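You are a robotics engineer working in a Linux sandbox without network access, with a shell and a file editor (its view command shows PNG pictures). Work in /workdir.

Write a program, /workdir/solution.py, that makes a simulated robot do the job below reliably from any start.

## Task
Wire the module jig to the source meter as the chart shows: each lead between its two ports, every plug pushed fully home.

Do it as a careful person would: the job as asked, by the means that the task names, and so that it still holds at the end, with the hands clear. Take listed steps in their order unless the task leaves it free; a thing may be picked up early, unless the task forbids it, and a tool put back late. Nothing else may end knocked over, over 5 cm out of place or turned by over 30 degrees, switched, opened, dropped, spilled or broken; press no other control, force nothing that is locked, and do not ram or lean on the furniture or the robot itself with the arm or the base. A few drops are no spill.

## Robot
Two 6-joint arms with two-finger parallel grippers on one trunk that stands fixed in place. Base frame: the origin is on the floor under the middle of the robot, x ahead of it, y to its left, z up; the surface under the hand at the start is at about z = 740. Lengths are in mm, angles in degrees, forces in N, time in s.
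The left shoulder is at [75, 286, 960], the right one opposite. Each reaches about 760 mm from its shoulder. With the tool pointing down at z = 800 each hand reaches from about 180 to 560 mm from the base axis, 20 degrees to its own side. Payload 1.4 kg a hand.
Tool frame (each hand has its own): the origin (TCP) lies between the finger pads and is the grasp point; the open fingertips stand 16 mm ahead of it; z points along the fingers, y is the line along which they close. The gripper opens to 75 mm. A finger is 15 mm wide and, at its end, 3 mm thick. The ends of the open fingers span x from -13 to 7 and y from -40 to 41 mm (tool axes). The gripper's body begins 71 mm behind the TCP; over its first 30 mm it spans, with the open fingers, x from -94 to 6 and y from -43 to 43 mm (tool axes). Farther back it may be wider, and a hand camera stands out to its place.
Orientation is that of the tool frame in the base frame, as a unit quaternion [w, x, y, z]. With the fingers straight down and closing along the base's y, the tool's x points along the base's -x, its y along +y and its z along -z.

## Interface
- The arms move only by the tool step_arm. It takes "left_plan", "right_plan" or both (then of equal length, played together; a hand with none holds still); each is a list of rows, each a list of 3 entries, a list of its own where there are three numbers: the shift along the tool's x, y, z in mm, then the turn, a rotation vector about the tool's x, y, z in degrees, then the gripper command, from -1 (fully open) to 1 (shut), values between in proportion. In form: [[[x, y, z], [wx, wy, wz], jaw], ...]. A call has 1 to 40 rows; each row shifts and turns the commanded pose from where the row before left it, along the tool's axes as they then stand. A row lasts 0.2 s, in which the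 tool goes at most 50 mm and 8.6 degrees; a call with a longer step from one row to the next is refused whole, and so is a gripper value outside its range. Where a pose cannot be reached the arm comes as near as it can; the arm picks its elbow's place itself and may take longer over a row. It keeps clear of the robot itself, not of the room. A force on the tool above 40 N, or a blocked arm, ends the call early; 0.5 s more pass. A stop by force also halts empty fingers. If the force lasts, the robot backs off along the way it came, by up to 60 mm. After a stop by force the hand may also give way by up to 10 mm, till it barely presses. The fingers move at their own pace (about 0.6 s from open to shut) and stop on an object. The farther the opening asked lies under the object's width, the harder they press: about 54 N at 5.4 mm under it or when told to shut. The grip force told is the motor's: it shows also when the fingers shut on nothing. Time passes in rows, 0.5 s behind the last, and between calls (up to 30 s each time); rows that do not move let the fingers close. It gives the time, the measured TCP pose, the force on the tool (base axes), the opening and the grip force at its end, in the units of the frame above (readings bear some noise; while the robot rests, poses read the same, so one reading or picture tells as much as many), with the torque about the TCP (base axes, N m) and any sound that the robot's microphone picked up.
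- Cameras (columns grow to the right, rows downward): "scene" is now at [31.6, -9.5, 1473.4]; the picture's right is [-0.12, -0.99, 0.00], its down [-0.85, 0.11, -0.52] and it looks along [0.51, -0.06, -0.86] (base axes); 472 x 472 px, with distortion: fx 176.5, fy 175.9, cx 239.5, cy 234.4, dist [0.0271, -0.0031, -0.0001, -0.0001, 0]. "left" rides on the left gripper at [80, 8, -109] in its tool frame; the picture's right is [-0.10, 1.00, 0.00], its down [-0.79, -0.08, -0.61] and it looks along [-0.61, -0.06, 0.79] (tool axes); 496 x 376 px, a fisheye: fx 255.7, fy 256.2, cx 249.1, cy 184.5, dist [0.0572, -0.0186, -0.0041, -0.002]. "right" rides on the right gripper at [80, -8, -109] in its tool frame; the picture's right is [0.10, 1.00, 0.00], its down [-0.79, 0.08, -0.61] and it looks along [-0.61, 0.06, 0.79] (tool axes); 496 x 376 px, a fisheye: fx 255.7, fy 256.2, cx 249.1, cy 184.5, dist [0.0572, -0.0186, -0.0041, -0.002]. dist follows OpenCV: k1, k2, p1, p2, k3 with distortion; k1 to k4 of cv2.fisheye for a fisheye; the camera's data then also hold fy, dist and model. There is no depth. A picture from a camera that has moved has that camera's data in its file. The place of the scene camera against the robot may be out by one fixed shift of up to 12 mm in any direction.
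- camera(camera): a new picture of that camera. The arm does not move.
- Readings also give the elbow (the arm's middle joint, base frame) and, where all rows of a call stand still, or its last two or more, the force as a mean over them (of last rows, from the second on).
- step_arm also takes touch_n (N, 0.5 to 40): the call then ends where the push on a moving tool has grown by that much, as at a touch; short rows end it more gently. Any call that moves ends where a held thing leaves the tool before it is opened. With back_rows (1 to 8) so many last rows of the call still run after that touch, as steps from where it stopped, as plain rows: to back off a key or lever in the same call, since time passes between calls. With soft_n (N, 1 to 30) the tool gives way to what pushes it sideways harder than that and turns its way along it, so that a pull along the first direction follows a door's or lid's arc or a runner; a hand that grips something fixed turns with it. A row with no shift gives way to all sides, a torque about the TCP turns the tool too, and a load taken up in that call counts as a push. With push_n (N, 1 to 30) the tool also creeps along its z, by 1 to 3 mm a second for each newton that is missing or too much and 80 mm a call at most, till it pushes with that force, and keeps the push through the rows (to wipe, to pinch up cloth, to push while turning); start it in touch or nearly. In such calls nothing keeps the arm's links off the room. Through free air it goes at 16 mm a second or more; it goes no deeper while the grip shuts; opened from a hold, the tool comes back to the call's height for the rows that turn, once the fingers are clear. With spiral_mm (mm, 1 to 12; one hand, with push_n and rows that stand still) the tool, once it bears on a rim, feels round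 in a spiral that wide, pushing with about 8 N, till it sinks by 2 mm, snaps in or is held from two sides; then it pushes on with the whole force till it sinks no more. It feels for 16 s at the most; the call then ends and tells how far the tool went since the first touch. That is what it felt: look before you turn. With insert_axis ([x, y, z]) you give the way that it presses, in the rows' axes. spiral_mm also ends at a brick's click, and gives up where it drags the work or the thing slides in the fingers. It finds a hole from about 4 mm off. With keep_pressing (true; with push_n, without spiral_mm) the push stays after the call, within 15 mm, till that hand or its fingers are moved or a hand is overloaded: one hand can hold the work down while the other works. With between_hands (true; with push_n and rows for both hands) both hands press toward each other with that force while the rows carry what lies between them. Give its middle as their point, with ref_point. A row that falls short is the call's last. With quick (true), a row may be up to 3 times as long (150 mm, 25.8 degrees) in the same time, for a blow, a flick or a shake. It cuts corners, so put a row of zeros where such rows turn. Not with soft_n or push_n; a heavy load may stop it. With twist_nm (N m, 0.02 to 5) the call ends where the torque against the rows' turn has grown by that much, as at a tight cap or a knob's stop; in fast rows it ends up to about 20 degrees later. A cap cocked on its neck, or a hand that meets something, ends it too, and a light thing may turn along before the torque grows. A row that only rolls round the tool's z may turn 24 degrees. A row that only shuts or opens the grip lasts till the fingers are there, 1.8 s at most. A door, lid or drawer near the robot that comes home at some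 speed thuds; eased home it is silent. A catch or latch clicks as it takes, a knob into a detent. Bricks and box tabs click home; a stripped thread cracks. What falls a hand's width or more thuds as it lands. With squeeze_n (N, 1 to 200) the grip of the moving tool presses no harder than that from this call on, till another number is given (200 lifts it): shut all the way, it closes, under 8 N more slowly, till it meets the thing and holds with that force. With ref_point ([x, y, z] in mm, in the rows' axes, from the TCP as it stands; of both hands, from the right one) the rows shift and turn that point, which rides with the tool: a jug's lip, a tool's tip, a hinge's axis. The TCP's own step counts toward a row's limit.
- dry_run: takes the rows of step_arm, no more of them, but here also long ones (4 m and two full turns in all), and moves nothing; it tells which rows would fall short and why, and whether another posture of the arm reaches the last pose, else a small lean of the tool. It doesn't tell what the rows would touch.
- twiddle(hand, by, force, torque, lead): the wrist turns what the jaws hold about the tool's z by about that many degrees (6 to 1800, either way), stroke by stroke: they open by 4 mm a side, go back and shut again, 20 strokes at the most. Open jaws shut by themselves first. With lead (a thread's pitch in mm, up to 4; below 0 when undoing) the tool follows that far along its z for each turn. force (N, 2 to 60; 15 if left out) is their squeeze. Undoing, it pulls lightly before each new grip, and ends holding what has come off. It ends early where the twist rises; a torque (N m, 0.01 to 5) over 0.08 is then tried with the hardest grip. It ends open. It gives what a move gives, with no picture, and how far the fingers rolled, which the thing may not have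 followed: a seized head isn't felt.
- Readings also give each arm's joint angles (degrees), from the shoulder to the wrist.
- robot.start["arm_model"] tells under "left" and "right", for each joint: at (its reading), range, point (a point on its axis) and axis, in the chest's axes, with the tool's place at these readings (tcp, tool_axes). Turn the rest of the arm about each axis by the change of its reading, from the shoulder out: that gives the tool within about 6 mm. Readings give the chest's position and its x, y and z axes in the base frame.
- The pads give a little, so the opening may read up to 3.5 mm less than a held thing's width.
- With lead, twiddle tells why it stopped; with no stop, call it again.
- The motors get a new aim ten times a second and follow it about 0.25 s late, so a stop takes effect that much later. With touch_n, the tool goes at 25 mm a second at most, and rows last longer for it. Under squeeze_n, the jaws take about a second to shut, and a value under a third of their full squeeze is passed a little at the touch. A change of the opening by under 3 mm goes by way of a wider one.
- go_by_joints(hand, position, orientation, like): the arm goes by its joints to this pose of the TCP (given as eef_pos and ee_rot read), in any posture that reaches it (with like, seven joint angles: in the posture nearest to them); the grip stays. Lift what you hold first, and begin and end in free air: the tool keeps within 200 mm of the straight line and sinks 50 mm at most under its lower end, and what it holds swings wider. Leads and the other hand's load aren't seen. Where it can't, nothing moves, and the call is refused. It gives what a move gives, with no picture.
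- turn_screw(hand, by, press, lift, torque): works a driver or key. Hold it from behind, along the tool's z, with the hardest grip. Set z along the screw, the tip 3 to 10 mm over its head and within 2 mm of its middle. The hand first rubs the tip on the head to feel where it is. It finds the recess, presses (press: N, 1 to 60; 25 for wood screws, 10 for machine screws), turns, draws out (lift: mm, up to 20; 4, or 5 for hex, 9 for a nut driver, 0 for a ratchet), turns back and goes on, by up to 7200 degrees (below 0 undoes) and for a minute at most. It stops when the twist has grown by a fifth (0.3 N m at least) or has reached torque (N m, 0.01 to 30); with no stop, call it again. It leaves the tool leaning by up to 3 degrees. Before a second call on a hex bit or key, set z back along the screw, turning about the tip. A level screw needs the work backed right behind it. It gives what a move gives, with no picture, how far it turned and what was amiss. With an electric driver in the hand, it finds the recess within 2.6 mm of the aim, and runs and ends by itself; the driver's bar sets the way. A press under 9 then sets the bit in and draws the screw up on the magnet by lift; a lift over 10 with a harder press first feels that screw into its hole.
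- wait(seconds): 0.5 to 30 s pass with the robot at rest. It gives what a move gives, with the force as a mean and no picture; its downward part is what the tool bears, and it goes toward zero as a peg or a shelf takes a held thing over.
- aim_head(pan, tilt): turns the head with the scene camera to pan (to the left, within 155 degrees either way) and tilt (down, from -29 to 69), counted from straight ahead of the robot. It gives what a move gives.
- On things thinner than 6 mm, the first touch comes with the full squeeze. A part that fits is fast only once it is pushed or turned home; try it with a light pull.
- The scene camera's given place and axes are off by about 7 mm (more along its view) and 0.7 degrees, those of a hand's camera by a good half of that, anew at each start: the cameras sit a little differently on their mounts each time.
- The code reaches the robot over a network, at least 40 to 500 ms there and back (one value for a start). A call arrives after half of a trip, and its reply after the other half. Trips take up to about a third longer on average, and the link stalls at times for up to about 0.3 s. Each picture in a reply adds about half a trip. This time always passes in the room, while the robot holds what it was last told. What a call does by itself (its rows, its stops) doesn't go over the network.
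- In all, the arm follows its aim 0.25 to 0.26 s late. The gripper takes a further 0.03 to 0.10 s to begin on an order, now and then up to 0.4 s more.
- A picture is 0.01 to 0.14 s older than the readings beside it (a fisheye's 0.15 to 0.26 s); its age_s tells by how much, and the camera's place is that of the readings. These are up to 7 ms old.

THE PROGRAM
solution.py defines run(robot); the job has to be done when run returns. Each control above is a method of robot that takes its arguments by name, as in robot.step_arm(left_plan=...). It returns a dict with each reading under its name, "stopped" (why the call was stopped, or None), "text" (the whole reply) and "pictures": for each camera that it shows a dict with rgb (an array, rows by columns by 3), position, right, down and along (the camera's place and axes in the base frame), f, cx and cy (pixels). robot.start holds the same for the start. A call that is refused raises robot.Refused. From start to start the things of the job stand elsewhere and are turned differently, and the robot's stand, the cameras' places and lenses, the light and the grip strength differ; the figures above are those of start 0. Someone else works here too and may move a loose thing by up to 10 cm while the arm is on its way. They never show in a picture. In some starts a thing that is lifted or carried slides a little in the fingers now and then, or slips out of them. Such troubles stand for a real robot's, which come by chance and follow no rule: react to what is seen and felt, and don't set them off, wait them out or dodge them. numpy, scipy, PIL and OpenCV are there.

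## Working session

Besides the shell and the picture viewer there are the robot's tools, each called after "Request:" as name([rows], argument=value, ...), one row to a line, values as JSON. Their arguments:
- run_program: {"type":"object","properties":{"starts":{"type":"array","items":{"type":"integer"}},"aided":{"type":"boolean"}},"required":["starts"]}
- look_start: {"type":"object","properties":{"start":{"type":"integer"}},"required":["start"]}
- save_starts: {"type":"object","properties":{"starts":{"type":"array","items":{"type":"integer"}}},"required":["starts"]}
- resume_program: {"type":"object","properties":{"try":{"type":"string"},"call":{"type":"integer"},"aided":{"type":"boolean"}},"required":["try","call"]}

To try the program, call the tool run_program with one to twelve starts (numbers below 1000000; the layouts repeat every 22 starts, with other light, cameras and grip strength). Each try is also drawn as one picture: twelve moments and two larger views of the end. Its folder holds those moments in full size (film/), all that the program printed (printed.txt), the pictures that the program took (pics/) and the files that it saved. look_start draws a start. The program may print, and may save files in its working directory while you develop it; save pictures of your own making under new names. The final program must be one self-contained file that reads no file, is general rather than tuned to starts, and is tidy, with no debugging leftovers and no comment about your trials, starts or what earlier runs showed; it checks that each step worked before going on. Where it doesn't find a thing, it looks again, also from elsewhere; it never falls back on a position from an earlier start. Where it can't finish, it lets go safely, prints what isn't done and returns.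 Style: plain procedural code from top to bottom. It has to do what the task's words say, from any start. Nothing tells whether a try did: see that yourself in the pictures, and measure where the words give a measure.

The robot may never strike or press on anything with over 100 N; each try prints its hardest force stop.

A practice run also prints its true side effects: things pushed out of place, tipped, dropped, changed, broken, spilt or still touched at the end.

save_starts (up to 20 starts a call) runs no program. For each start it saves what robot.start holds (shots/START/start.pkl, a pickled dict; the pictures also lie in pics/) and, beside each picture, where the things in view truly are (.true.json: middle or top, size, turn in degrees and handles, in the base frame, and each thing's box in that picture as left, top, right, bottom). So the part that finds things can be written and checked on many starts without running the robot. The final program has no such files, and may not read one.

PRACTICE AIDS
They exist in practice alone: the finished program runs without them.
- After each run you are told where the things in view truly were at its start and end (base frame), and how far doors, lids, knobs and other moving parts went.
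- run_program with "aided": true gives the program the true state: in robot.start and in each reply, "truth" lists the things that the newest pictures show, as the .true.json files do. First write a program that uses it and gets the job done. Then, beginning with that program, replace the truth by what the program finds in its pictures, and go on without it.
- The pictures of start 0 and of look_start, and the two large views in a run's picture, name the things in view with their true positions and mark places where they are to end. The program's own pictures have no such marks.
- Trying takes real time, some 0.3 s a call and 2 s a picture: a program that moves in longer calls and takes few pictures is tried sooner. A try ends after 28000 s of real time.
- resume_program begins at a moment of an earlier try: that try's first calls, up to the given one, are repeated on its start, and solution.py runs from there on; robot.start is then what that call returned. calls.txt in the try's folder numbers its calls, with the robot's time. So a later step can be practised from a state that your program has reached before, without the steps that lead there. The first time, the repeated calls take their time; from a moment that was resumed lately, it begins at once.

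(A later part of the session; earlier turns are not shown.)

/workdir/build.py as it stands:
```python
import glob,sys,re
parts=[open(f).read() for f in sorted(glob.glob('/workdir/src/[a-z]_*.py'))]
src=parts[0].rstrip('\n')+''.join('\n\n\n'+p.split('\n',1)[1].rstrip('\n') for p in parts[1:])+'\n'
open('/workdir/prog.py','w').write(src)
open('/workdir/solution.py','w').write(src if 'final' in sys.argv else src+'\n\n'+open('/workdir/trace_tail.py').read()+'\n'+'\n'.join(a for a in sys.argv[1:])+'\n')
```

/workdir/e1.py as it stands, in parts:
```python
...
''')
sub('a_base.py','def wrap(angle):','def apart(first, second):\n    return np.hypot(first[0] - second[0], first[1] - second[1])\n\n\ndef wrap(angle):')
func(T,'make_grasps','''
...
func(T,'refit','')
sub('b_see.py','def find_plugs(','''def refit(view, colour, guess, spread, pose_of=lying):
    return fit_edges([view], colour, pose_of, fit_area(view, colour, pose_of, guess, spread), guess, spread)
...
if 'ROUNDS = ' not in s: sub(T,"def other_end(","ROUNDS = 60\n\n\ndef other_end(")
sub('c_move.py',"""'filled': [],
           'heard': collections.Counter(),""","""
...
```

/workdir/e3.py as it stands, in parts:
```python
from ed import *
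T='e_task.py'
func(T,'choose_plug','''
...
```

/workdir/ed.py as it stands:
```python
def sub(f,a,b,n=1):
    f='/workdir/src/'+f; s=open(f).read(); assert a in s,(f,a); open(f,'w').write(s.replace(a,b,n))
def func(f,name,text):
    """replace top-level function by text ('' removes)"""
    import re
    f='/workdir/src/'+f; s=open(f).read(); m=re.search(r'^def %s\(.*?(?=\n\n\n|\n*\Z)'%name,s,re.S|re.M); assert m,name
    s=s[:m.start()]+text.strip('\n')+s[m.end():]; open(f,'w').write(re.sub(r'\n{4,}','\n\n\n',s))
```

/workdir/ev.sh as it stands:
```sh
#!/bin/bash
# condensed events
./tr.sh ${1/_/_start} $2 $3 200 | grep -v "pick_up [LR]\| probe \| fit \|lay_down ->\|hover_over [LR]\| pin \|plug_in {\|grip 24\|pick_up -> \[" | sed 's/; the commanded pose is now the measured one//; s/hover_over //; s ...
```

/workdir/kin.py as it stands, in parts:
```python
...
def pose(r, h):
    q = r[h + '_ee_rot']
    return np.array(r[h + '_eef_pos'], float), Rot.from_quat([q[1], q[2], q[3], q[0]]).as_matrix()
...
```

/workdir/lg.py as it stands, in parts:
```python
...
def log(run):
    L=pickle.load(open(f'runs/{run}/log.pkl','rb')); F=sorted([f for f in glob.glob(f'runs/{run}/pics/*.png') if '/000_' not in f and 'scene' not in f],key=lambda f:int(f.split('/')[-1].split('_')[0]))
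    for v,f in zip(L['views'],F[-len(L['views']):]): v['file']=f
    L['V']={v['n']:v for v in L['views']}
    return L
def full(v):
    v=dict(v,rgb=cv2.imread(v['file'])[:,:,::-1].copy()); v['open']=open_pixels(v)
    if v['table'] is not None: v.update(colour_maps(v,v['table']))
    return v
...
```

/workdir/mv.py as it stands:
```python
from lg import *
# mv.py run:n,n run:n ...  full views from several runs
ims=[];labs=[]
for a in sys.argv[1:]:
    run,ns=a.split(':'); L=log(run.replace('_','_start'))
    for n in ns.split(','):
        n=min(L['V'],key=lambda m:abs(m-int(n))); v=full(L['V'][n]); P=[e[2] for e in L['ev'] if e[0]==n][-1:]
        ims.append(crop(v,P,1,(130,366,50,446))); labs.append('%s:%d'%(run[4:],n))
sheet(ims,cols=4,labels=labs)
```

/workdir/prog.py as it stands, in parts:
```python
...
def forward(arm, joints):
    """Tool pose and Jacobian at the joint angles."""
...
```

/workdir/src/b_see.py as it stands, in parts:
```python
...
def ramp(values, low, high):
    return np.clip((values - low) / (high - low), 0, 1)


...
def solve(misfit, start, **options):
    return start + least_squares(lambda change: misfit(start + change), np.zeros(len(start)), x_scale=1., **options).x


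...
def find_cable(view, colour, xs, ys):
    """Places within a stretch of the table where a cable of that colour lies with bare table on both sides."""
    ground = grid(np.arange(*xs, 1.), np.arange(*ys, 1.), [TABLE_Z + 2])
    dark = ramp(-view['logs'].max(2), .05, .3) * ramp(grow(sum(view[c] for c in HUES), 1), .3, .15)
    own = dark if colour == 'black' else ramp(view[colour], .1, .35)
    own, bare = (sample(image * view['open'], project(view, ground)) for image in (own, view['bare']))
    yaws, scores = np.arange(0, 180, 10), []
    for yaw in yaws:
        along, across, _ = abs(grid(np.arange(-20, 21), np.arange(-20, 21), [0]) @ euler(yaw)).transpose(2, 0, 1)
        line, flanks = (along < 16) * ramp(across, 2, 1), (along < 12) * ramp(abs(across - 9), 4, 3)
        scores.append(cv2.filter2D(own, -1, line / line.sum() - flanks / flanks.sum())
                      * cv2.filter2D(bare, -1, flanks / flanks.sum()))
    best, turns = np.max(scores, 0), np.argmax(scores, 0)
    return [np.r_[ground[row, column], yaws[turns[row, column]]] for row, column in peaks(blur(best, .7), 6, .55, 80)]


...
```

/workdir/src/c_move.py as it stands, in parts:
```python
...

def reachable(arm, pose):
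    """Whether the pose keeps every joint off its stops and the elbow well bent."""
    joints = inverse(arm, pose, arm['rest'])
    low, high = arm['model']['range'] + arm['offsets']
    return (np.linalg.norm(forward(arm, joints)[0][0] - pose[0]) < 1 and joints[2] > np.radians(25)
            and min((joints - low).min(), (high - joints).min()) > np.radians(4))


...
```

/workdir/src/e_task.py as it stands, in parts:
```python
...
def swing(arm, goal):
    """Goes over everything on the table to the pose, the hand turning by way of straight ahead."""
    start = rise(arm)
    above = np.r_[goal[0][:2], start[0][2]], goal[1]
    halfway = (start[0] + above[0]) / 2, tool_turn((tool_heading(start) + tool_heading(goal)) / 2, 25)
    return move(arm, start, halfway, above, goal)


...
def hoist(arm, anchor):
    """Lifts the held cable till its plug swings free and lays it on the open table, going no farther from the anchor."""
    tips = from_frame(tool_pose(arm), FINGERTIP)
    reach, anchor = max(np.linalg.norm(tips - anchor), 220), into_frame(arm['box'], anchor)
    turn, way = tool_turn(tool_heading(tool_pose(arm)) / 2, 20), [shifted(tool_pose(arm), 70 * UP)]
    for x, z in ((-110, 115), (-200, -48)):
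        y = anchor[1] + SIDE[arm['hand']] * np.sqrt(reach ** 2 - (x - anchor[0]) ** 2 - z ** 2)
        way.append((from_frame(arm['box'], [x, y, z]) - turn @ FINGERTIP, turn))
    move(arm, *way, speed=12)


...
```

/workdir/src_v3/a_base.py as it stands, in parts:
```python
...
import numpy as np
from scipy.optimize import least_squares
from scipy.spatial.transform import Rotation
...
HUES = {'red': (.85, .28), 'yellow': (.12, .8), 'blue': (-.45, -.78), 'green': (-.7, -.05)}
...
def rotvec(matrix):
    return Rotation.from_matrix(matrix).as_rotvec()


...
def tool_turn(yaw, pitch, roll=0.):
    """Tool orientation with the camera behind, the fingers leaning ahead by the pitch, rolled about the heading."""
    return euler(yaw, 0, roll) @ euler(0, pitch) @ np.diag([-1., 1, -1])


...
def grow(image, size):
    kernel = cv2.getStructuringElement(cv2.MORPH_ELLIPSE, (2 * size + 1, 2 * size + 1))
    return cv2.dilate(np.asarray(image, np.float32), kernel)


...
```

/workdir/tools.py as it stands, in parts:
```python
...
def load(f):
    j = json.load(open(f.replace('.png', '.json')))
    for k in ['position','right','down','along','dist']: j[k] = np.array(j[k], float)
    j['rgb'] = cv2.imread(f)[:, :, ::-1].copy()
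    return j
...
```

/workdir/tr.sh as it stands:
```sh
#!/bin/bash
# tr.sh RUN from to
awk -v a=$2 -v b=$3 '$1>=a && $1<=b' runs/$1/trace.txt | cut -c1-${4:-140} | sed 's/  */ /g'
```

View /workdir/tmp/a.png

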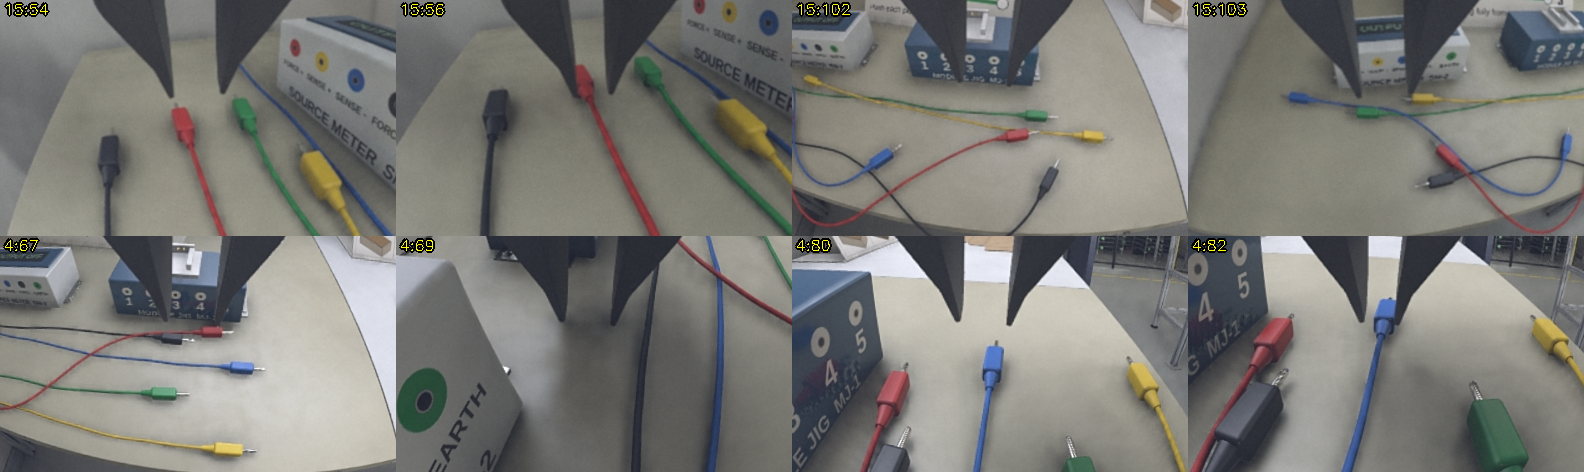

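```bash
cd /workdir && cat > t30.py <<'E'
from lg import *
L=log('019_start15'); arm=L['arms']['left']
for n,h,names,cmds,q,o in L['fo']:
    if n==104:
        print(names,len(cmds)); print(np.degrees(cmds[::3])); print(np.degrees(q)); print(np.degrees(arm['model']['range']))
        print([forward(arm,c)[0][0].round() for c in cmds[::3]])
print(L['calls'][103][2]['text'][:900]); print(arm['box'][0])
E
python t30.py; ls runs/019_start15/film | head -20
```

```text
['pick_up_cable', 'swing', 'move'] 34
[[ 20.1   5.8  99.4  65.2  94.2  16. ]
 [ 23.1   9.2  96.   62.7 100.2  30.1]
 [ 27.1  14.1  90.4  64.9 109.1  50.8]
 [ 29.2  17.9  85.8  67.2 114.   62.6]
 [ 31.2  27.4  72.6  77.2 118.2  78.5]
 [ 32.9  46.1  43.   98.8 120.8 100.5]
 [ 33.4  52.8  35.7 107.2 119.6 112.4]
 [ 33.5  79.5  -8.5 123.5 119.5 113.9]
 [ 33.5  95.9 -26.6 123.5 119.5 113.9]
 [ 33.5  99.4 -29.3 122.7 119.5 113.9]
 [ 33.5 100.3 -29.9 122.5 119.5 113.9]
 [ 33.5 100.6 -30.2 122.4 119.5 113.9]]
[ 35.   74.2  22.6  78.4 125.8 113.2]
[[-148.  -88.    2.  -88.    2. -118.]
 [ 173.  118.  175.   88.  178.  118.]]
[array([339., 198., 972.]), array([365., 178., 970.]), array([385., 158., 970.]), array([400., 146., 970.]), array([420., 129., 970.]), array([447., 107., 969.]), array([441., 104., 952.]), array([461.,  91., 910.]), array([465.,  88., 839.]), array([465.,  88., 820.]), array([465.,  88., 815.]), array([465.,  88., 814.])]
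time: 254.6
left_eef_pos: [556.7, 30.7, 833.0]
left_ee_rot: [0.307, -0.609, 0.73, 0.044]
left_force: [-1.2, -0.6, 6.5]
left_moment: [0.04, 0.14, 0.04]
left_width: 26.1
left_finger_force: 0.1
left_joint angles: [35.0, 74.1, 0.0, 22.5, 78.4, 125.8, 113.2]
left_elbow: [284.0, 143.1, 1032.1]
right_eef_pos: [339.8, -228.2, 976.3]
right_ee_rot: [0.102, 0.011, 0.995, 0.015]
right_force: [-0.7, -0.8, -0.4]
right_moment: [-0.03, -0.03, 0.0]
right_width: 26.4
right_finger_force: 0.0
right_joint angles: [12.8, 2.0, 0.0, 102.6, 63.6, 91.0, 14.1]
right_elbow: [88.1, -293.9, 1223.9]
left joints allow a turn about the tool's z of: [0.0, 0.0]
chest position: [-0.0, -0.1, 960.1]
chest axes: [[1.0, 0.0, 0.0002], [0.0, 1.0, 0.0], [-0.0002, 0.0, 1.0]]
head pan, tilt: [-2.5, 56.7]
stops so far: 1
stopped in row 35 (left hand): the arm was blocked (hand on something outside); the commanded pose is now the mea
[540.3 145.6 795.7]
00_0s.png
01_19s.png
02_38s.png
03_54s.png
04_76s.png
05_96s.png
06_119s.png
07_145s.png
08_181s.png
09_209s.png
10_255s.png
11_274s.png
```

```bash
cd /workdir && cat > t31.py <<'E'
from lg import *
import collections
W=collections.defaultdict(list)
for f in sorted(glob.glob('runs/01[7-8]_start*/trace.txt')):
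    run=f.split('/')[1]; L=pickle.load(open(f'runs/{run}/log.pkl','rb'))
    for n,h,names,cmds,q,o in L['fo']:
        lo,hi=np.degrees(L['arms'][h]['model']['range']); c=np.degrees(cmds)
        W[names[-2]].append(np.r_[np.minimum(c-lo,hi-c).min(0)])
for k,v in W.items(): v=np.array(v); print(k,len(v),v.min(0),(v<2).sum(0))
E
python t31.py
```

```text
get_ready 28 [110.8  75.5  62.8   1.5  85.   74. ] [0 0 0 2 0 0]
calibrate_camera 56 [147.   48.6  31.4  18.7  63.7 108.2] [0 0 0 0 0 0]
see_sockets 198 [129.9  53.6  36.2  26.3  54.5  29.8] [0 0 0 0 0 0]
go_to_lookout 421 [102.7  66.3  31.7  -3.1  35.4   1.1] [0 0 0 3 0 4]
read_chart 20 [126.2  73.6  37.5  21.7  42.   83.7] [0 0 0 0 0 0]
survey 396 [138.   74.8  57.7  16.3  79.1  78.2] [0 0 0 0 0 0]
hover_over 182 [102.   63.5  28.8  -0.5  47.6   2.3] [0 0 0 2 0 0]
come_down 378 [107.2  59.4  19.9  10.5  50.2  -7.3] [0 0 0 0 0 5]
grip 633 [107.7  61.5  26.5  14.9  39.2   1. ] [ 0  0  0  0  0 11]
pick_up 194 [108.1  59.7  27.4  14.   49.9   0. ] [0 0 0 0 0 7]
plug_in 637 [121.6  65.4  29.7   8.6  49.9   1.1] [0 0 0 0 0 1]
g 558 [131.7  67.4  47.1  47.3  54.7  82.7] [0 0 0 0 0 0]
let_go 227 [108.   68.9  28.9   8.6  35.6  -0.7] [0 0 0 0 0 2]
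cage 17 [122.3  62.8  40.2  19.5  53.6  -1.5] [0 0 0 0 0 3]
push_home 4 [151.7  83.1  63.8  24.4  79.2 103.8] [0 0 0 0 0 0]
draw_back 57 [129.8  74.3  41.3  56.9  63.4  80.9] [0 0 0 0 0 0]
lay_down 25 [131.1  64.8  26.   20.9  45.2  -0.6] [0 0 0 0 0 2]
inspect 38 [137.6  61.6  44.2  19.4  69.6  87.4] [0 0 0 0 0 0]
swing 16 [107.5  74.   23.5  10.   48.7   2.8] [0 0 0 0 0 0]
grip_in_socket 92 [137.2  71.5  48.6  20.9  68.4  82.4] [0 0 0 0 0 0]
```

```bash
cd /workdir && cat > e4.py <<'E'
from ed import *
func('a_base.py','inverse','''
def joint_limits(arm, margin, least_elbow):
    low, high = arm['model']['range'] + arm['offsets'] + np.radians([[margin], [-margin]])
    low[2] = np.radians(least_elbow)
    return low, high


def inverse(arm, pose, joints):
    """Joint angles for the pose. Where a joint runs out, the position is kept and the orientation gives way."""
    weights = np.array([1, 1, 1, 30, 30, 30.])
    low, high = joint_limits(arm, 3, 15)
    for _ in range(40):
        tool, jacobian = forward(arm, joints)
        jacobian = jacobian * weights[:, None]
        pull = jacobian.T @ (np.r_[pose[0] - tool[0], rotvec(pose[1] @ tool[1].T)] * weights)
        free = np.where(pull > 0, joints < high, joints > low)
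        change = np.linalg.solve((jacobian * free).T @ (jacobian * free) + 4 * np.eye(6), pull * free)
        if np.abs(change).max() < 2e-5:
            break
        joints = np.clip(joints + change * min(1, .4 / np.abs(change).max()), low, high)
    return joints
''')
func('c_move.py','reachable','''
def reachable(arm, pose):
    """Whether the pose keeps every joint off its stops and the elbow well bent."""
    joints = inverse(arm, pose, arm['rest'])
    low, high = joint_limits(arm, 4, 25)
    return np.linalg.norm(forward(arm, joints)[0][0] - pose[0]) < 1 and all(low < joints) and all(joints < high)
''')
T='e_task.py'
sub(T,"above = np.r_[goal[0][:2], start[0][2]], goal[1]","above = np.r_[goal[0][:2], 880], goal[1]")
sub(T,"((-110, 115), (-200, -48))","((-95, 115), (-165, -48))")
sub('b_see.py','''    dark = ramp(-view['logs'].max(2), .05, .3) * ramp(grow(sum(view[c] for c in HUES), 1), .3, .15)
''','''    light = view['logs'].max(2)
    dark = ramp(-grow(-grow(light, 9), 9) - light, .08, .3) * ramp(grow(sum(view[c] for c in HUES), 1), .45, .25)
''')
E
python e4.py && python build.py && cat > t32.py <<'E'
from lg import *
import time
L=log('019_start15'); arm=L['arms']['left']
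q=arm['rest']
for z in (970,940,900,860,820):
    P=(np.array([467,100,z]),tool_turn(80,32)); t=time.time(); q=inverse(arm,P,q); F=forward(arm,q)[0]; print(np.degrees(q),F[0]-P[0],np.degrees(rotvec(F[1]@P[1].T)),reachable(arm,P),time.time()-t)
L=log('019_start4'); v=full(L['V'][69]); print(find_cable(v,'black',498+np.array([-45,45]),-42+np.array([-45,45])))
v=full(L['V'][67]); print(np.array(find_cable(v,'black',(310,520),(-400,0))).T); print(np.array(find_cable(v,'blue',(310,520),(-400,0))).T)
E
python t32.py
```

```text
[ 32.   38.6  55.6  85.3 119.7 109.6] [-0.2  0.3 -0.4] [-6.  -9.  -5.1] False 0.004954814910888672
[ 32.2  53.5  37.2  85.3 119.6 115.5] [ 53.1 -33.4  -2.3] [ -9.  -14.7  -0.2] False 0.012260198593139648
[ 32.1  53.7  45.6  85.3 119.5 115.5] [ 28.3 -17.8  -2.9] [-4.6 -7.4 -0.1] False 0.01221156120300293
[ 32.1  54.3  53.5  85.3 119.4 115.5] [-0.  0. -0.] [-0.1 -0.1 -0.1] False 0.0019352436065673828
[ 32.1  56.3  58.9  78.  119.4 115.6] [-0.  0. -0.] [-0. -0. -0.] True 0.002242565155029297
[array([498.,   2., 742.,  90.]), array([497., -34., 742.,  90.])]
[[498. 498. 498. 498.]
 [ -1. -27. -65. -82.]
 [742. 742. 742. 742.]
 [ 90.  90.  90.  90.]]
[[ 453.  452.  453.  454.  453.]
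 [-269. -207. -126. -171. -188.]
 [ 742.  742.  742.  742.  742.]
 [  90.   90.   90.   90.   90.]]
```

```bash
cd /workdir && cat > e4.py <<'E'
from ed import *
func('a_base.py','inverse','''
def inverse(arm, pose, joints):
    """Joint angles for the pose. Where a joint runs out, the position is kept and the orientation gives way."""
    weights = np.array([1, 1, 1, 30, 30, 30.])
    low, high = joint_limits(arm, 3, 15)
    for _ in range(30):
        tool, jacobian = forward(arm, joints)
        error = np.r_[pose[0] - tool[0], rotvec(pose[1] @ tool[1].T)] * weights
        change = lsq_linear(np.vstack([jacobian * weights[:, None], 2 * np.eye(6)]), np.r_[error, np.zeros(6)],
                            (low - joints, high - joints), method='bvls').x
        joints = joints + change * .4 / max(np.abs(change).max(), .4)
        if np.abs(change).max() < 3e-4:
            break
    return joints
''')
sub('a_base.py','import least_squares','import least_squares, lsq_linear')
E
python e4.py && python build.py "ROUNDS=26" && python t32.py | head -5
```

```text
[ 32.   38.6  55.6  85.3 119.7 109.6] [-0.2  0.3 -0.4] [-6.  -9.  -5.1] False 0.004762411117553711
[ 32.   42.5  55.8  85.3 119.5 111.4] [-0.2  0.2 -0.3] [-4.4 -6.3 -3.6] False 0.002893686294555664
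[ 32.   48.1  55.2  85.3 119.4 113.5] [-0.1  0.1 -0.1] [-2.2 -3.  -1.7] False 0.0025336742401123047
[ 32.1  54.3  53.5  85.3 119.4 115.5] [-0.  0. -0.] [-0.1 -0.1 -0.1] False 0.0024161338806152344
[ 32.1  56.3  58.9  78.  119.4 115.6] [-0.  0. -0.] [-0. -0. -0.] True 0.0023174285888671875
```

Request:
run_program(starts=[4,8,11,13,15,16,19,0], aided=true)

```text
start 4: the program ran to its end; ended at 1605 s after 794 calls; force stops 1, the hardest at 43 N; side effects: none; picture: runs/020_start4/film.png
truly, at the start (base frame, mm): red lead middle [503.0, -31.0, 743.0]; red plug middle [497.0, 229.0, 747.0], turned -91.0 degrees; red plug middle [510.0, -291.0, 747.0], turned 92.0 degrees; yellow lead middle [331.0, -23.0, 743.0]; yellow plug middle [336.0, 237.0, 747.0], turned -92.0 degrees; yellow plug middle [325.0, -283.0, 747.0], turned 87.0 degrees; blue lead middle [452.0, -37.0, 743.0]; blue plug middle [459.0, 223.0, 747.0], turned -91.0 degrees; blue plug middle [445.0, -297.0, 747.0], turned 90.0 degrees; black lead middle [484.0, 71.0, 743.0]; black plug middle [468.0, 331.0, 747.0], turned -84.0 degrees; black plug middle [490.0, -189.0, 747.0], turned 84.0 degrees; green lead middle [374.0, 67.0, 743.0]; green plug middle [352.0, 326.0, 747.0], turned -86.0 degrees; green plug middle [394.0, -192.0, 747.0], turned 95.0 degrees
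truly, at the end (base frame, mm): red lead middle [443.0, 42.0, 763.0]; red plug middle [525.0, 233.0, 796.0], turned -113.0 degrees; red plug middle [525.0, -147.0, 796.0], turned -80.0 degrees; yellow lead middle [410.0, 42.0, 767.0]; yellow plug middle [525.0, 193.0, 796.0], turned 99.0 degrees; yellow plug middle [525.0, -107.0, 796.0], turned 77.0 degrees; blue lead middle [445.0, -38.0, 761.0]; blue plug middle [525.0, 153.0, 796.0], turned -130.0 degrees; blue plug middle [525.0, -227.0, 796.0], turned 178.0 degrees; black lead middle [437.0, -79.0, 769.0]; black plug middle [525.0, 113.0, 796.0], turned -130.0 degrees; black plug middle [523.0, -267.0, 796.0], turned 95.0 degrees; green lead middle [407.0, -48.0, 760.0]; green plug middle [525.0, 73.0, 796.0], turned 104.0 degrees; green plug middle [525.0, -187.0, 796.0], turned 110.0 degrees
Not done: the black lead is not home in the jig.
Lgre+1@70 Ryel+1@97 Rbla~0@116 Rred+1@150 Lbla-0@166 Lbla+1@197 Rgre+2@238 Lblu+2@282 Lred~0@303 Lyel+2@347 Rblu+1@376 Lred+2@418 Rbla+1@445 Rbla-0@537 Rbla-0@557 RblaT@587 Rbla-0@613 RblaT@633 Rbla-0@647 Rbla-0@669 Rbla-0@683 RblaT@708 Rbla-0@723 Rbla-0@742 Rbla-0@763 RblaT@788 t=1604 cpu=125 OUT: bla(523,-267,796)

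start 8: the program ran to its end; ended at 826 s after 436 calls; force stops 0; side effects: none; picture: runs/020_start8/film.png
truly, at the start (base frame, mm): red lead middle [451.0, -20.0, 743.0]; red plug middle [451.0, 239.0, 747.0], turned -94.0 degrees; red plug middle [451.0, -280.0, 747.0], turned 90.0 degrees; yellow lead middle [291.0, 11.0, 743.0]; yellow plug middle [296.0, 271.0, 747.0], turned -92.0 degrees; yellow plug middle [284.0, -249.0, 747.0], turned 86.0 degrees; blue lead middle [415.0, -50.0, 743.0]; blue plug middle [421.0, 210.0, 747.0], turned -89.0 degrees; blue plug middle [411.0, -310.0, 747.0], turned 90.0 degrees; black lead middle [345.0, -128.0, 743.0]; black plug middle [325.0, 123.0, 747.0], turned -109.0 degrees; black plug middle [365.0, -376.0, 747.0], turned 36.0 degrees; green lead middle [356.0, -45.0, 743.0]; green plug middle [356.0, 212.0, 747.0], turned -74.0 degrees; green plug middle [348.0, -301.0, 747.0], turned 94.0 degrees
truly, at the end (base frame, mm): red lead middle [394.0, -6.0, 762.0]; red plug middle [475.0, 183.0, 796.0], turned -118.0 degrees; red plug middle [475.0, -197.0, 796.0], turned -179.0 degrees; yellow lead middle [360.0, -8.0, 766.0]; yellow plug middle [475.0, 143.0, 796.0], turned -105.0 degrees; yellow plug middle [475.0, -157.0, 796.0], turned 100.0 degrees; blue lead middle [394.0, -87.0, 763.0]; blue plug middle [475.0, 103.0, 796.0], turned 146.0 degrees; blue plug middle [475.0, -277.0, 796.0], turned -141.0 degrees; black lead middle [391.0, -126.0, 765.0]; black plug middle [475.0, 63.0, 796.0], turned -167.0 degrees; black plug middle [475.0, -317.0, 796.0], turned -121.0 degrees; green lead middle [355.0, -101.0, 764.0]; green plug middle [475.0, 23.0, 796.0], turned -115.0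 degrees; green plug middle [475.0, -237.0, 796.0], turned 98.0 degrees
Lgre+2@85 Ryel+1@114 Lbla+1@141 Rred+1@171 Rgre+1@198 Lblu+1@229 Rblu+1@256 Lyel+2@298 Lred+1@326 Rbla+1@355 t=825 cpu=43 OUT:

start 11: the program ran to its end; ended at 844 s after 462 calls; force stops 0; side effects: none; picture: runs/020_start11/film.png
truly, at the start (base frame, mm): red lead middle [442.0, -78.0, 743.0]; red plug middle [437.0, 182.0, 747.0], turned -93.0 degrees; red plug middle [448.0, -338.0, 747.0], turned 91.0 degrees; yellow lead middle [421.0, 57.0, 743.0]; yellow plug middle [406.0, 317.0, 747.0], turned -88.0 degrees; yellow plug middle [435.0, -203.0, 747.0], turned 91.0 degrees; blue lead middle [387.0, -80.0, 743.0]; blue plug middle [385.0, 180.0, 747.0], turned -88.0 degrees; blue plug middle [390.0, -340.0, 747.0], turned 92.0 degrees; black lead middle [300.0, -135.0, 743.0]; black plug middle [303.0, 125.0, 747.0], turned -92.0 degrees; black plug middle [298.0, -395.0, 747.0], turned 89.0 degrees; green lead middle [338.0, -56.0, 743.0]; green plug middle [337.0, 204.0, 747.0], turned -91.0 degrees; green plug middle [338.0, -316.0, 747.0], turned 90.0 degrees
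truly, at the end (base frame, mm): red lead middle [387.0, -4.0, 766.0]; red plug middle [475.0, 183.0, 796.0], turned 135.0 degrees; red plug middle [475.0, -197.0, 796.0], turned -119.0 degrees; yellow lead middle [376.0, 2.0, 763.0]; yellow plug middle [475.0, 143.0, 796.0], turned -99.0 degrees; yellow plug middle [475.0, -157.0, 796.0], turned -92.0 degrees; blue lead middle [387.0, -87.0, 770.0]; blue plug middle [475.0, 103.0, 796.0], turned -124.0 degrees; blue plug middle [475.0, -277.0, 796.0], turned -113.0 degrees; black lead middle [385.0, -126.0, 777.0]; black plug middle [475.0, 63.0, 796.0], turned 107.0 degrees; black plug middle [475.0, -317.0, 796.0], turned -94.0 degrees; green lead middle [354.0, -103.0, 762.0]; green plug middle [475.0, 23.0, 796.0], turned -179.0 degrees; green plug middle [475.0, -237.0, 796.0], turned -129.0 degrees
Ryel+1@70 Lgre+2@110 Rred+1@137 Lbla+2@173 Lblu+1@203 Rgre+1@234 Lred~0@253 Lyel+2@291 Rblu+2@327 Lred+1@354 Rbla+1@381 t=843 cpu=45 OUT:

start 13: the program ran to its end; ended at 975 s after 504 calls; force stops 0; side effects: none; picture: runs/020_start13/film.png
truly, at the start (base frame, mm): red lead middle [458.0, -74.0, 743.0]; red plug middle [442.0, 185.0, 747.0], turned -97.0 degrees; red plug middle [492.0, -332.0, 747.0], turned 96.0 degrees; yellow lead middle [296.0, 117.0, 743.0]; yellow plug middle [311.0, 376.0, 747.0], turned -102.0 degrees; yellow plug middle [282.0, -143.0, 747.0], turned 82.0 degrees; blue lead middle [415.0, 44.0, 743.0]; blue plug middle [401.0, 303.0, 747.0], turned 86.0 degrees; blue plug middle [431.0, -216.0, 747.0], turned 88.0 degrees; black lead middle [306.0, -4.0, 743.0]; black plug middle [313.0, 256.0, 747.0], turned -93.0 degrees; black plug middle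 [299.0, -264.0, 747.0], turned 89.0 degrees; green lead middle [398.0, 157.0, 743.0]; green plug middle [447.0, 412.0, 747.0], turned -71.0 degrees; green plug middle [346.0, -97.0, 747.0], turned 76.0 degrees
truly, at the end (base frame, mm): red lead middle [390.0, 93.0, 766.0]; red plug middle [475.0, 283.0, 796.0], turned 130.0 degrees; red plug middle [475.0, -97.0, 796.0], turned 94.0 degrees; yellow lead middle [361.0, 92.0, 765.0]; yellow plug middle [475.0, 243.0, 796.0], turned 160.0 degrees; yellow plug middle [475.0, -57.0, 796.0], turned 97.0 degrees; blue lead middle [390.0, 15.0, 765.0]; blue plug middle [475.0, 203.0, 796.0], turned 165.0 degrees; blue plug middle [475.0, -177.0, 796.0], turned -108.0 degrees; black lead middle [390.0, -25.0, 765.0]; black plug middle [475.0, 163.0, 796.0], turned -163.0 degrees; black plug middle [475.0, -217.0, 796.0], turned 169.0 degrees; green lead middle [372.0, 14.0, 766.0]; green plug middle [475.0, 123.0, 796.0], turned -133.0 degrees; green plug middle [475.0, -137.0, 796.0], turned -90.0 degrees
Lgre+1@74 Ryel+1@103 Lred~0@125 Lbla+1@156 Rgre~0@177 Rred+2@218 Rgre+1@247 Lblu+1@278 Lyel+1@311 Rblu+1@338 Lred+2@378 Rbla+3@423 t=974 cpu=51 OUT:

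start 15: the program ran to its end; ended at 1260 s after 575 calls; force stops 0; side effects: none; picture: runs/020_start15/film.png
truly, at the start (base frame, mm): red lead middle [424.0, -42.0, 743.0]; red plug middle [424.0, 218.0, 747.0], turned -97.0 degrees; red plug middle [424.0, -302.0, 747.0], turned 91.0 degrees; yellow lead middle [463.0, -130.0, 743.0]; yellow plug middle [497.0, 128.0, 747.0], turned 75.0 degrees; yellow plug middle [437.0, -388.0, 747.0], turned 79.0 degrees; blue lead middle [514.0, 110.0, 743.0]; blue plug middle [524.0, 370.0, 747.0], turned -91.0 degrees; blue plug middle [506.0, -150.0, 747.0], turned 90.0 degrees; black lead middle [361.0, -69.0, 743.0]; black plug middle [364.0, 191.0, 747.0], turned -92.0 degrees; black plug middle [358.0, -329.0, 747.0], turned 88.0 degrees; green lead middle [474.0, -42.0, 743.0]; green plug middle [480.0, 217.0, 747.0], turned -115.0 degrees; green plug middle [472.0, -302.0, 747.0], turned 91.0 degrees
truly, at the end (base frame, mm): red lead middle [438.0, 38.0, 766.0]; red plug middle [525.0, 233.0, 796.0], turned -109.0 degrees; red plug middle [525.0, -147.0, 796.0], turned 118.0 degrees; yellow lead middle [421.0, 54.0, 763.0]; yellow plug middle [525.0, 193.0, 796.0], turned 89.0 degrees; yellow plug middle [525.0, -107.0, 796.0], turned 66.0 degrees; blue lead middle [437.0, -37.0, 771.0]; blue plug middle [525.0, 153.0, 796.0], turned -105.0 degrees; blue plug middle [525.0, -227.0, 796.0], turned 84.0 degrees; black lead middle [437.0, -74.0, 773.0]; black plug middle [525.0, 113.0, 796.0], turned 115.0 degrees; black plug middle [525.0, -267.0, 796.0], turned -3.0 degrees; green lead middle [416.0, -69.0, 763.0]; green plug middle [525.0, 73.0, 796.0], turned -158.0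 degrees; green plug middle [525.0, -187.0, 796.0], turned 57.0 degrees
Rblu~0@64 Ryel+1@91 Lyel~0@110 Lgre+1@137 Lbla-1@172 Lbla-0@191 Lbla-0@211 Lbla-0@229 Lbla+1@256 Rred+1@283 Lblu+1@317 Rgre+1@343 Rbla~0@364 Rblu+1@393 Lred~0@412 Lyel+1@439 Lred+1@466 Rbla+1@494 t=1259 cpu=88 OUT:

start 16: the program ran to its end; ended at 857 s after 457 calls; force stops 0; side effects: none; picture: runs/020_start16/film.png
truly, at the start (base frame, mm): red lead middle [497.0, -65.0, 743.0]; red plug middle [511.0, 194.0, 747.0], turned -95.0 degrees; red plug middle [482.0, -325.0, 747.0], turned 85.0 degrees; yellow lead middle [443.0, 54.0, 743.0]; yellow plug middle [398.0, 303.0, 747.0], turned -86.0 degrees; yellow plug middle [507.0, -187.0, 747.0], turned -54.0 degrees; blue lead middle [458.0, -68.0, 744.0]; blue plug middle [468.0, 191.0, 747.0], turned -100.0 degrees; blue plug middle [448.0, -328.0, 747.0], turned 104.0 degrees; black lead middle [321.0, -109.0, 743.0]; black plug middle [320.0, 151.0, 747.0], turned -91.0 degrees; black plug middle [322.0, -369.0, 747.0], turned 89.0 degrees; green lead middle [402.0, -72.0, 743.0]; green plug middle [435.0, 184.0, 747.0], turned 79.0 degrees; green plug middle [387.0, -332.0, 747.0], turned 90.0 degrees
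truly, at the end (base frame, mm): red lead middle [445.0, -5.0, 761.0]; red plug middle [525.0, 183.0, 796.0], turned 58.0 degrees; red plug middle [525.0, -197.0, 796.0], turned 131.0 degrees; yellow lead middle [413.0, 0.0, 762.0]; yellow plug middle [525.0, 143.0, 796.0], turned -89.0 degrees; yellow plug middle [525.0, -157.0, 796.0], turned 120.0 degrees; blue lead middle [436.0, -86.0, 771.0]; blue plug middle [525.0, 103.0, 796.0], turned 128.0 degrees; blue plug middle [525.0, -277.0, 796.0], turned 164.0 degrees; black lead middle [435.0, -127.0, 777.0]; black plug middle [525.0, 62.0, 796.0], turned -102.0 degrees; black plug middle [525.0, -317.0, 796.0], turned -101.0 degrees; green lead middle [404.0, -105.0, 762.0]; green plug middle [525.0, 23.0, 796.0], turned -87.0 degrees; green plug middle [525.0, -237.0, 796.0], turned 130.0 degrees
Ryel+1@76 Lgre+1@105 Lbla+1@136 Rred+1@167 Rgre+1@194 Lblu+1@223 Lred~0@241 Lyel+1@270 Rblu+2@316 Lred+1@344 Rbla+1@376 t=857 cpu=49 OUT:

start 19: the program ran to its end; ended at 1151 s after 604 calls; force stops 0; side effects: none; picture: runs/020_start19/film.png
truly, at the start (base frame, mm): red lead middle [470.0, -118.0, 743.0]; red plug middle [425.0, 137.0, 747.0], turned 101.0 degrees; red plug middle [525.0, -372.0, 747.0], turned 116.0 degrees; yellow lead middle [451.0, 105.0, 744.0]; yellow plug middle [406.0, 361.0, 747.0], turned -75.0 degrees; yellow plug middle [520.0, -145.0, 747.0], turned -69.0 degrees; blue lead middle [440.0, -18.0, 743.0]; blue plug middle [437.0, 241.0, 747.0], turned 88.0 degrees; blue plug middle [448.0, -278.0, 747.0], turned 62.0 degrees; black lead middle [464.0, -143.0, 743.0]; black plug middle [475.0, 116.0, 747.0], turned -48.0 degrees; black plug middle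 [458.0, -403.0, 747.0], turned 45.0 degrees; green lead middle [498.0, -20.0, 743.0]; green plug middle [501.0, 240.0, 747.0], turned -91.0 degrees; green plug middle [494.0, -280.0, 747.0], turned -98.0 degrees
truly, at the end (base frame, mm): red lead middle [445.0, 37.0, 766.0]; red plug middle [525.0, 233.0, 796.0], turned 90.0 degrees; red plug middle [525.0, -147.0, 796.0], turned -87.0 degrees; yellow lead middle [433.0, 41.0, 761.0]; yellow plug middle [525.0, 193.0, 796.0], turned -124.0 degrees; yellow plug middle [525.0, -108.0, 796.0], turned -79.0 degrees; blue lead middle [442.0, -34.0, 762.0]; blue plug middle [525.0, 153.0, 796.0], turned -129.0 degrees; blue plug middle [525.0, -227.0, 796.0], turned -86.0 degrees; black lead middle [442.0, -77.0, 765.0]; black plug middle [525.0, 113.0, 796.0], turned -107.0 degrees; black plug middle [524.0, -267.0, 796.0], turned 91.0 degrees; green lead middle [426.0, -69.0, 763.0]; green plug middle [525.0, 73.0, 796.0], turned 134.0 degrees; green plug middle [525.0, -187.0, 796.0], turned -83.0 degrees
Ryel-0@69 Ryel-0@91 Ryel+1@120 Lbla~0@138 Lgre+1@165 Rred+1@192 Lred~0@213 Lbla+1@245 Lblu-5@313 Lblu+1@340 Rgre+1@367 Lyel+2@401 Rblu+1@430 Lred+1@459 Rbla-0@478 Rbla+1@512 t=1150 cpu=65 OUT: bla(524,-267,796)

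start 0: the program ran to its end; ended at 1015 s after 505 calls; force stops 0; side effects: none; picture: runs/020_start0/film.png
truly, at the start (base frame, mm): red lead middle [473.0, -157.0, 743.0]; red plug middle [498.0, 102.0, 747.0], turned -99.0 degrees; red plug middle [447.0, -416.0, 747.0], turned 83.0 degrees; yellow lead middle [356.0, 18.0, 743.0]; yellow plug middle [359.0, 273.0, 747.0], turned -89.0 degrees; yellow plug middle [332.0, -235.0, 747.0], turned 120.0 degrees; blue lead middle [471.0, -37.0, 743.0]; blue plug middle [504.0, 221.0, 747.0], turned -118.0 degrees; blue plug middle [441.0, -295.0, 747.0], turned 83.0 degrees; black lead middle [342.0, -78.0, 743.0]; black plug middle [324.0, 175.0, 747.0], turned -108.0 degrees; black plug middle [353.0, -328.0, 747.0], turned 44.0 degrees; green lead middle [507.0, 55.0, 743.0]; green plug middle [518.0, 315.0, 747.0], turned -84.0 degrees; green plug middle [496.0, -205.0, 747.0], turned 88.0 degrees
truly, at the end (base frame, mm): red lead middle [443.0, -8.0, 763.0]; red plug middle [525.0, 183.0, 796.0], turned -79.0 degrees; red plug middle [525.0, -197.0, 796.0], turned -80.0 degrees; yellow lead middle [412.0, -8.0, 764.0]; yellow plug middle [525.0, 143.0, 796.0], turned -92.0 degrees; yellow plug middle [525.0, -157.0, 796.0], turned -76.0 degrees; blue lead middle [443.0, -89.0, 764.0]; blue plug middle [525.0, 103.0, 796.0], turned -84.0 degrees; blue plug middle [525.0, -277.0, 796.0], turned -70.0 degrees; black lead middle [434.0, -128.0, 778.0]; black plug middle [525.0, 63.0, 796.0], turned -101.0 degrees; black plug middle [525.0, -317.0, 796.0], turned -73.0 degrees; green lead middle [441.0, -100.0, 762.0]; green plug middle [525.0, 23.0, 796.0], turned -83.0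 degrees; green plug middle [525.0, -237.0, 796.0], turned 107.0 degrees
Lgre+1@70 Rgre~0@91 Ryel+1@121 Lred~0@140 Lbla+1@169 Rred+2@213 Lblu+1@240 Rblu~0@261 Rgre+1@294 Rblu+1@325 Lyel+1@352 Rbla+3@397 Lred+1@424 t=1014 cpu=61 OUT:
```

```bash
cd /workdir; cat t21.py; python t21.py 020_start4 020_start19 | cut -c1-300; ./ev.sh 020_4 418 540 160
```

```text
from lg import *
# history of true depth of each plug at socket height
for run in sys.argv[1:]:
    L=log(run); H={}
    for v in L['views']:
        for t in v['truth'] or []:
            if t['name'].endswith('plug') and abs(t['centre'][2]-796)<1.5:
                x=t['centre'][0]; d=min((x-475,x-525),key=abs)
                if abs(d)<8 and abs(x+16-L['arms']['left']['box'][0][0])<35:
                    k=(t['name'][:3],'L' if t['centre'][1]>(L['arms']['left']['box'][0][1]-170) else 'R'); h=H.setdefault(k,[])
                    if not h or h[-1][1]!=d: h.append((v['n'],int(d)))
    print(run,{k:h for k,h in H.items() if any(d for _,d in h)})
020_start4 {('bla', 'R'): [(447, 0), (713, -2)]}
020_start19 {('blu', 'R'): [(434, 0), (581, -1), (588, 0)], ('bla', 'R'): [(514, 0), (594, -1)]}
424 survey r-bla[354,-293,275]
426 -> ([352.1 -295.3 746.8 275.3] {0 32 0 7 rear -9.00 26.00 0.00} #426)
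431 grip 15.20 15.70 1.20
432 grip 7 13.40 38.20
434 hold [12.5 0.0 2.8 32.0] 0.87 [357.0 -287.0 772.0 -84.5 90.0]
441 push 3 [8.5 0.8 0.3] [-8.7 -0.2 0.2]
442 push 8 [15.7 0.9 1.7] [-10.8 0.4 -0.3]
443 !! None ['heard: snap']
443 push 18 [19.7 1.0 0.1] [-3.7 0.3 1.4]
443 plug_in -> home
445 press_all L t=845
449 grip 7 13.80 41.20
450 push 20 [17.4 1.6 -0.5] [-0.9 -1.2 5.8]
456 grip 7 13.80 38.50
457 push 20 [17.5 1.2 -0.1] [-2.3 -1.3 5.9]
463 grip 7 13.80 37.80
464 push 20 [17.5 1.8 -0.2] [-2.5 -0.6 5.0]
470 grip 7 13.80 37.70
471 push 20 [17.7 2.4 -0.2] [-3.1 -0.1 6.0]
477 grip 7 13.80 36.90
478 push 20 [17.5 2.0 -0.2] [-3.4 0.4 3.9]
480 press_all -> None
485 inspect L green [0.9 17.2 0.9 17.3] black [0.5 20.1 0.7 17.6] blue [0.9 17.0 0.9 17.6] yellow [0.9 15.8 0.9 16.2] red [0.9 16.8 0.9 17.1]
485 press_all R t=934
489 grip 7 13.40 38.90
490 push 20 [17.4 1.1 -0.4] [-3.2 -0.1 2.3]
496 grip 7 13.80 39.30
497 push 20 [17.2 0.8 -0.1] [-1.3 0.5 -0.4]
503 grip 7 13.80 39.60
504 push 20 [17.5 0.9 -0.1] [-2.0 -0.1 1.5]
510 grip 7 13.40 38.70
511 push 20 [17.1 0.6 -0.1] [-4.1 -0.5 0.8]
517 grip 7 13.40 38.70
518 push 20 [17.2 0.7 -0.1] [-4.3 0.0 1.3]
520 press_all -> None
525 inspect R yellow [1.0 16.8 1.0 17.0] red [1.0 16.6 1.0 17.0] green [0.9 18.2 1.0 16.9] blue [0.9 17.4 0.8 17.2] black [0.4 17.1 0.2 16.8]
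529 survey
535 survey r-bla[415,-93,281]
537 -> None
```

```bash
cd /workdir && grep -h inspect runs/020_*/trace.txt runs/018_*/trace.txt | grep -o "inspect [LR]\|black [^]]*]" | tr '\n' ' '; echo; grep '!!' runs/020_*/trace.txt | grep -v "heard: snap" | cut -c5-150; ./tr.sh 020_start19 575 604; python mv.py 020_4:522,524,482,713 020_19:588,594,600,602
```

```text
inspect L black [0.9 18.0 0.9 18.7] inspect R black [0.7 17.6 0.8 17.2] inspect L black [0.9 17.7 0.9 19.0] inspect R black [0.7 17.4 0.7 17.1] inspect L black [0.9 19.3 0.9 18.7] inspect R black [0.8 17.5 0.9 17.5] inspect L black [0.9 17.2 0.9 19.2] inspect R black [0.8 17.5 0.9 17.1] inspect L black [0.9 19.8 0.9 18.3] inspect R black [0.8 17.2 0.8 16.8] inspect L black [0.9 17.4 0.9 18.0] inspect R black [0.7 20.2 0.7 15.9] inspect L black [0.5 20.1 0.7 17.6] inspect R black [0.4 17.1 0.2 16.8] inspect L black [0.9 19.0 0.9 18.3] inspect R black [0.7 17.7 0.7 17.3] inspect L black [0.8 20.2 0.9 19.0] inspect R black [0.5 17.9 0.5 17.6] inspect L black [0.9 17.2 0.9 18.1] inspect R black [0.8 17.3 0.8 17.4] inspect L black [0.9 16.9 0.9 18.4] inspect R black [0.8 17.6 0.9 17.3] inspect L black [0.3 20.5 0.2 20.3] inspect L black [0.3 20.1 0.2 20.2] inspect L black [0.3 20.3 0.3 20.0] inspect L black [0.9 19.0 0.9 19.6] inspect R black [0.8 17.6 0.8 17.5] 
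/020_start13/trace.txt:190  !! stopped in row 4 (right hand): the held thing left the tool; the commanded pose is now the measured one []
/020_start15/trace.txt:167  !! stopped in row 1 (left hand): the held thing left the tool; the commanded pose is now the measured one []
/020_start16/trace.txt:236  !! stopped in row 4 (left hand): the held thing left the tool; the commanded pose is now the measured one []
/020_start16/trace.txt:329  !! stopped in row 4 (left hand): the held thing left the tool; the commanded pose is now the measured one []
/020_start19/trace.txt:104  !! stopped in row 4 (right hand): the held thing left the tool; the commanded pose is now the measured one []
/020_start19/trace.txt:476  !! stopped in row 11 (right hand): the held thing left the tool; the commanded pose is now the measured one ['heard: t
/020_start4/trace.txt:164  !! stopped in row 3 (left hand): the held thing left the tool; the commanded pose is now the measured one []
/020_start4/trace.txt:554  !! None ["right hand out of reach, approached as far as the arm can: row 2 (row 2: the arm would meet the robot's body;
/020_start4/trace.txt:614 !! None ['left hand out of reach, approached as far as the arm can: row 7 (row 7: the arm would meet the other arm; shor
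/020_start4/trace.txt:648 !! None ['left hand out of reach, approached as far as the arm can: row 7 (row 7: the arm would meet the other arm; shor
/020_start4/trace.txt:650 !! None ['right hand out of reach, approached as far as the arm can: row 2 (row 2: the arm would meet the other arm; sho
/020_start4/trace.txt:651 !! None ['right hand out of reach, approached as far as the arm can: row 1 (row 1: the arm would meet the other arm; sho
/020_start4/trace.txt:666  !! None ["right hand out of reach, approached as far as the arm can: row 2 (row 2: the arm would meet the robot's body;
/020_start4/trace.txt:704  !! stopped in row 2 (right hand): the force on the tool passed its limit at 43 N (the readings are from after the stop)
/020_start4/trace.txt:743 !! None ['left hand out of reach, approached as far as the arm can: row 4 (row 4: the arm would meet the other arm; shor
/020_start4/trace.txt:745 !! None ['right hand out of reach, approached as far as the arm can: row 1 (row 1: the arm would meet the other arm; sho
/020_start4/trace.txt:764 !! None ['left hand out of reach, approached as far as the arm can: row 4 (row 4: the arm would meet the other arm; shor
/020_start8/trace.txt:154  !! stopped in row 4 (right hand): the held thing left the tool; the commanded pose is now the measured one []
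/020_start8/trace.txt:311  !! stopped in row 4 (left hand): the held thing left the tool; the commanded pose is now the measured one []
577 grip 7 7.40 0.30
578 grip 18.40 18.40 0.00
583 grip 7 13.50 37.10
584 push 20 [17.5 -1.7 -0.1] [-2.7 0.6 5.2]
585 grip 24.50 24.50 0.10
590 grip 7 8.10 6.70
591 grip 19.10 19.10 0.40
596 grip 7 6.70 2.50
597 grip 18 17.60 0.00
598 press_all -> None
603 inspect R yellow [0.9 16.5 1.0 16.3] red [1.0 16.8 1.0 16.6] green [1.0 17.1 1.0 17.0] blue [0.8 16.7 0.8 16.7] black [0.7 20.2 0.7 15.9
```

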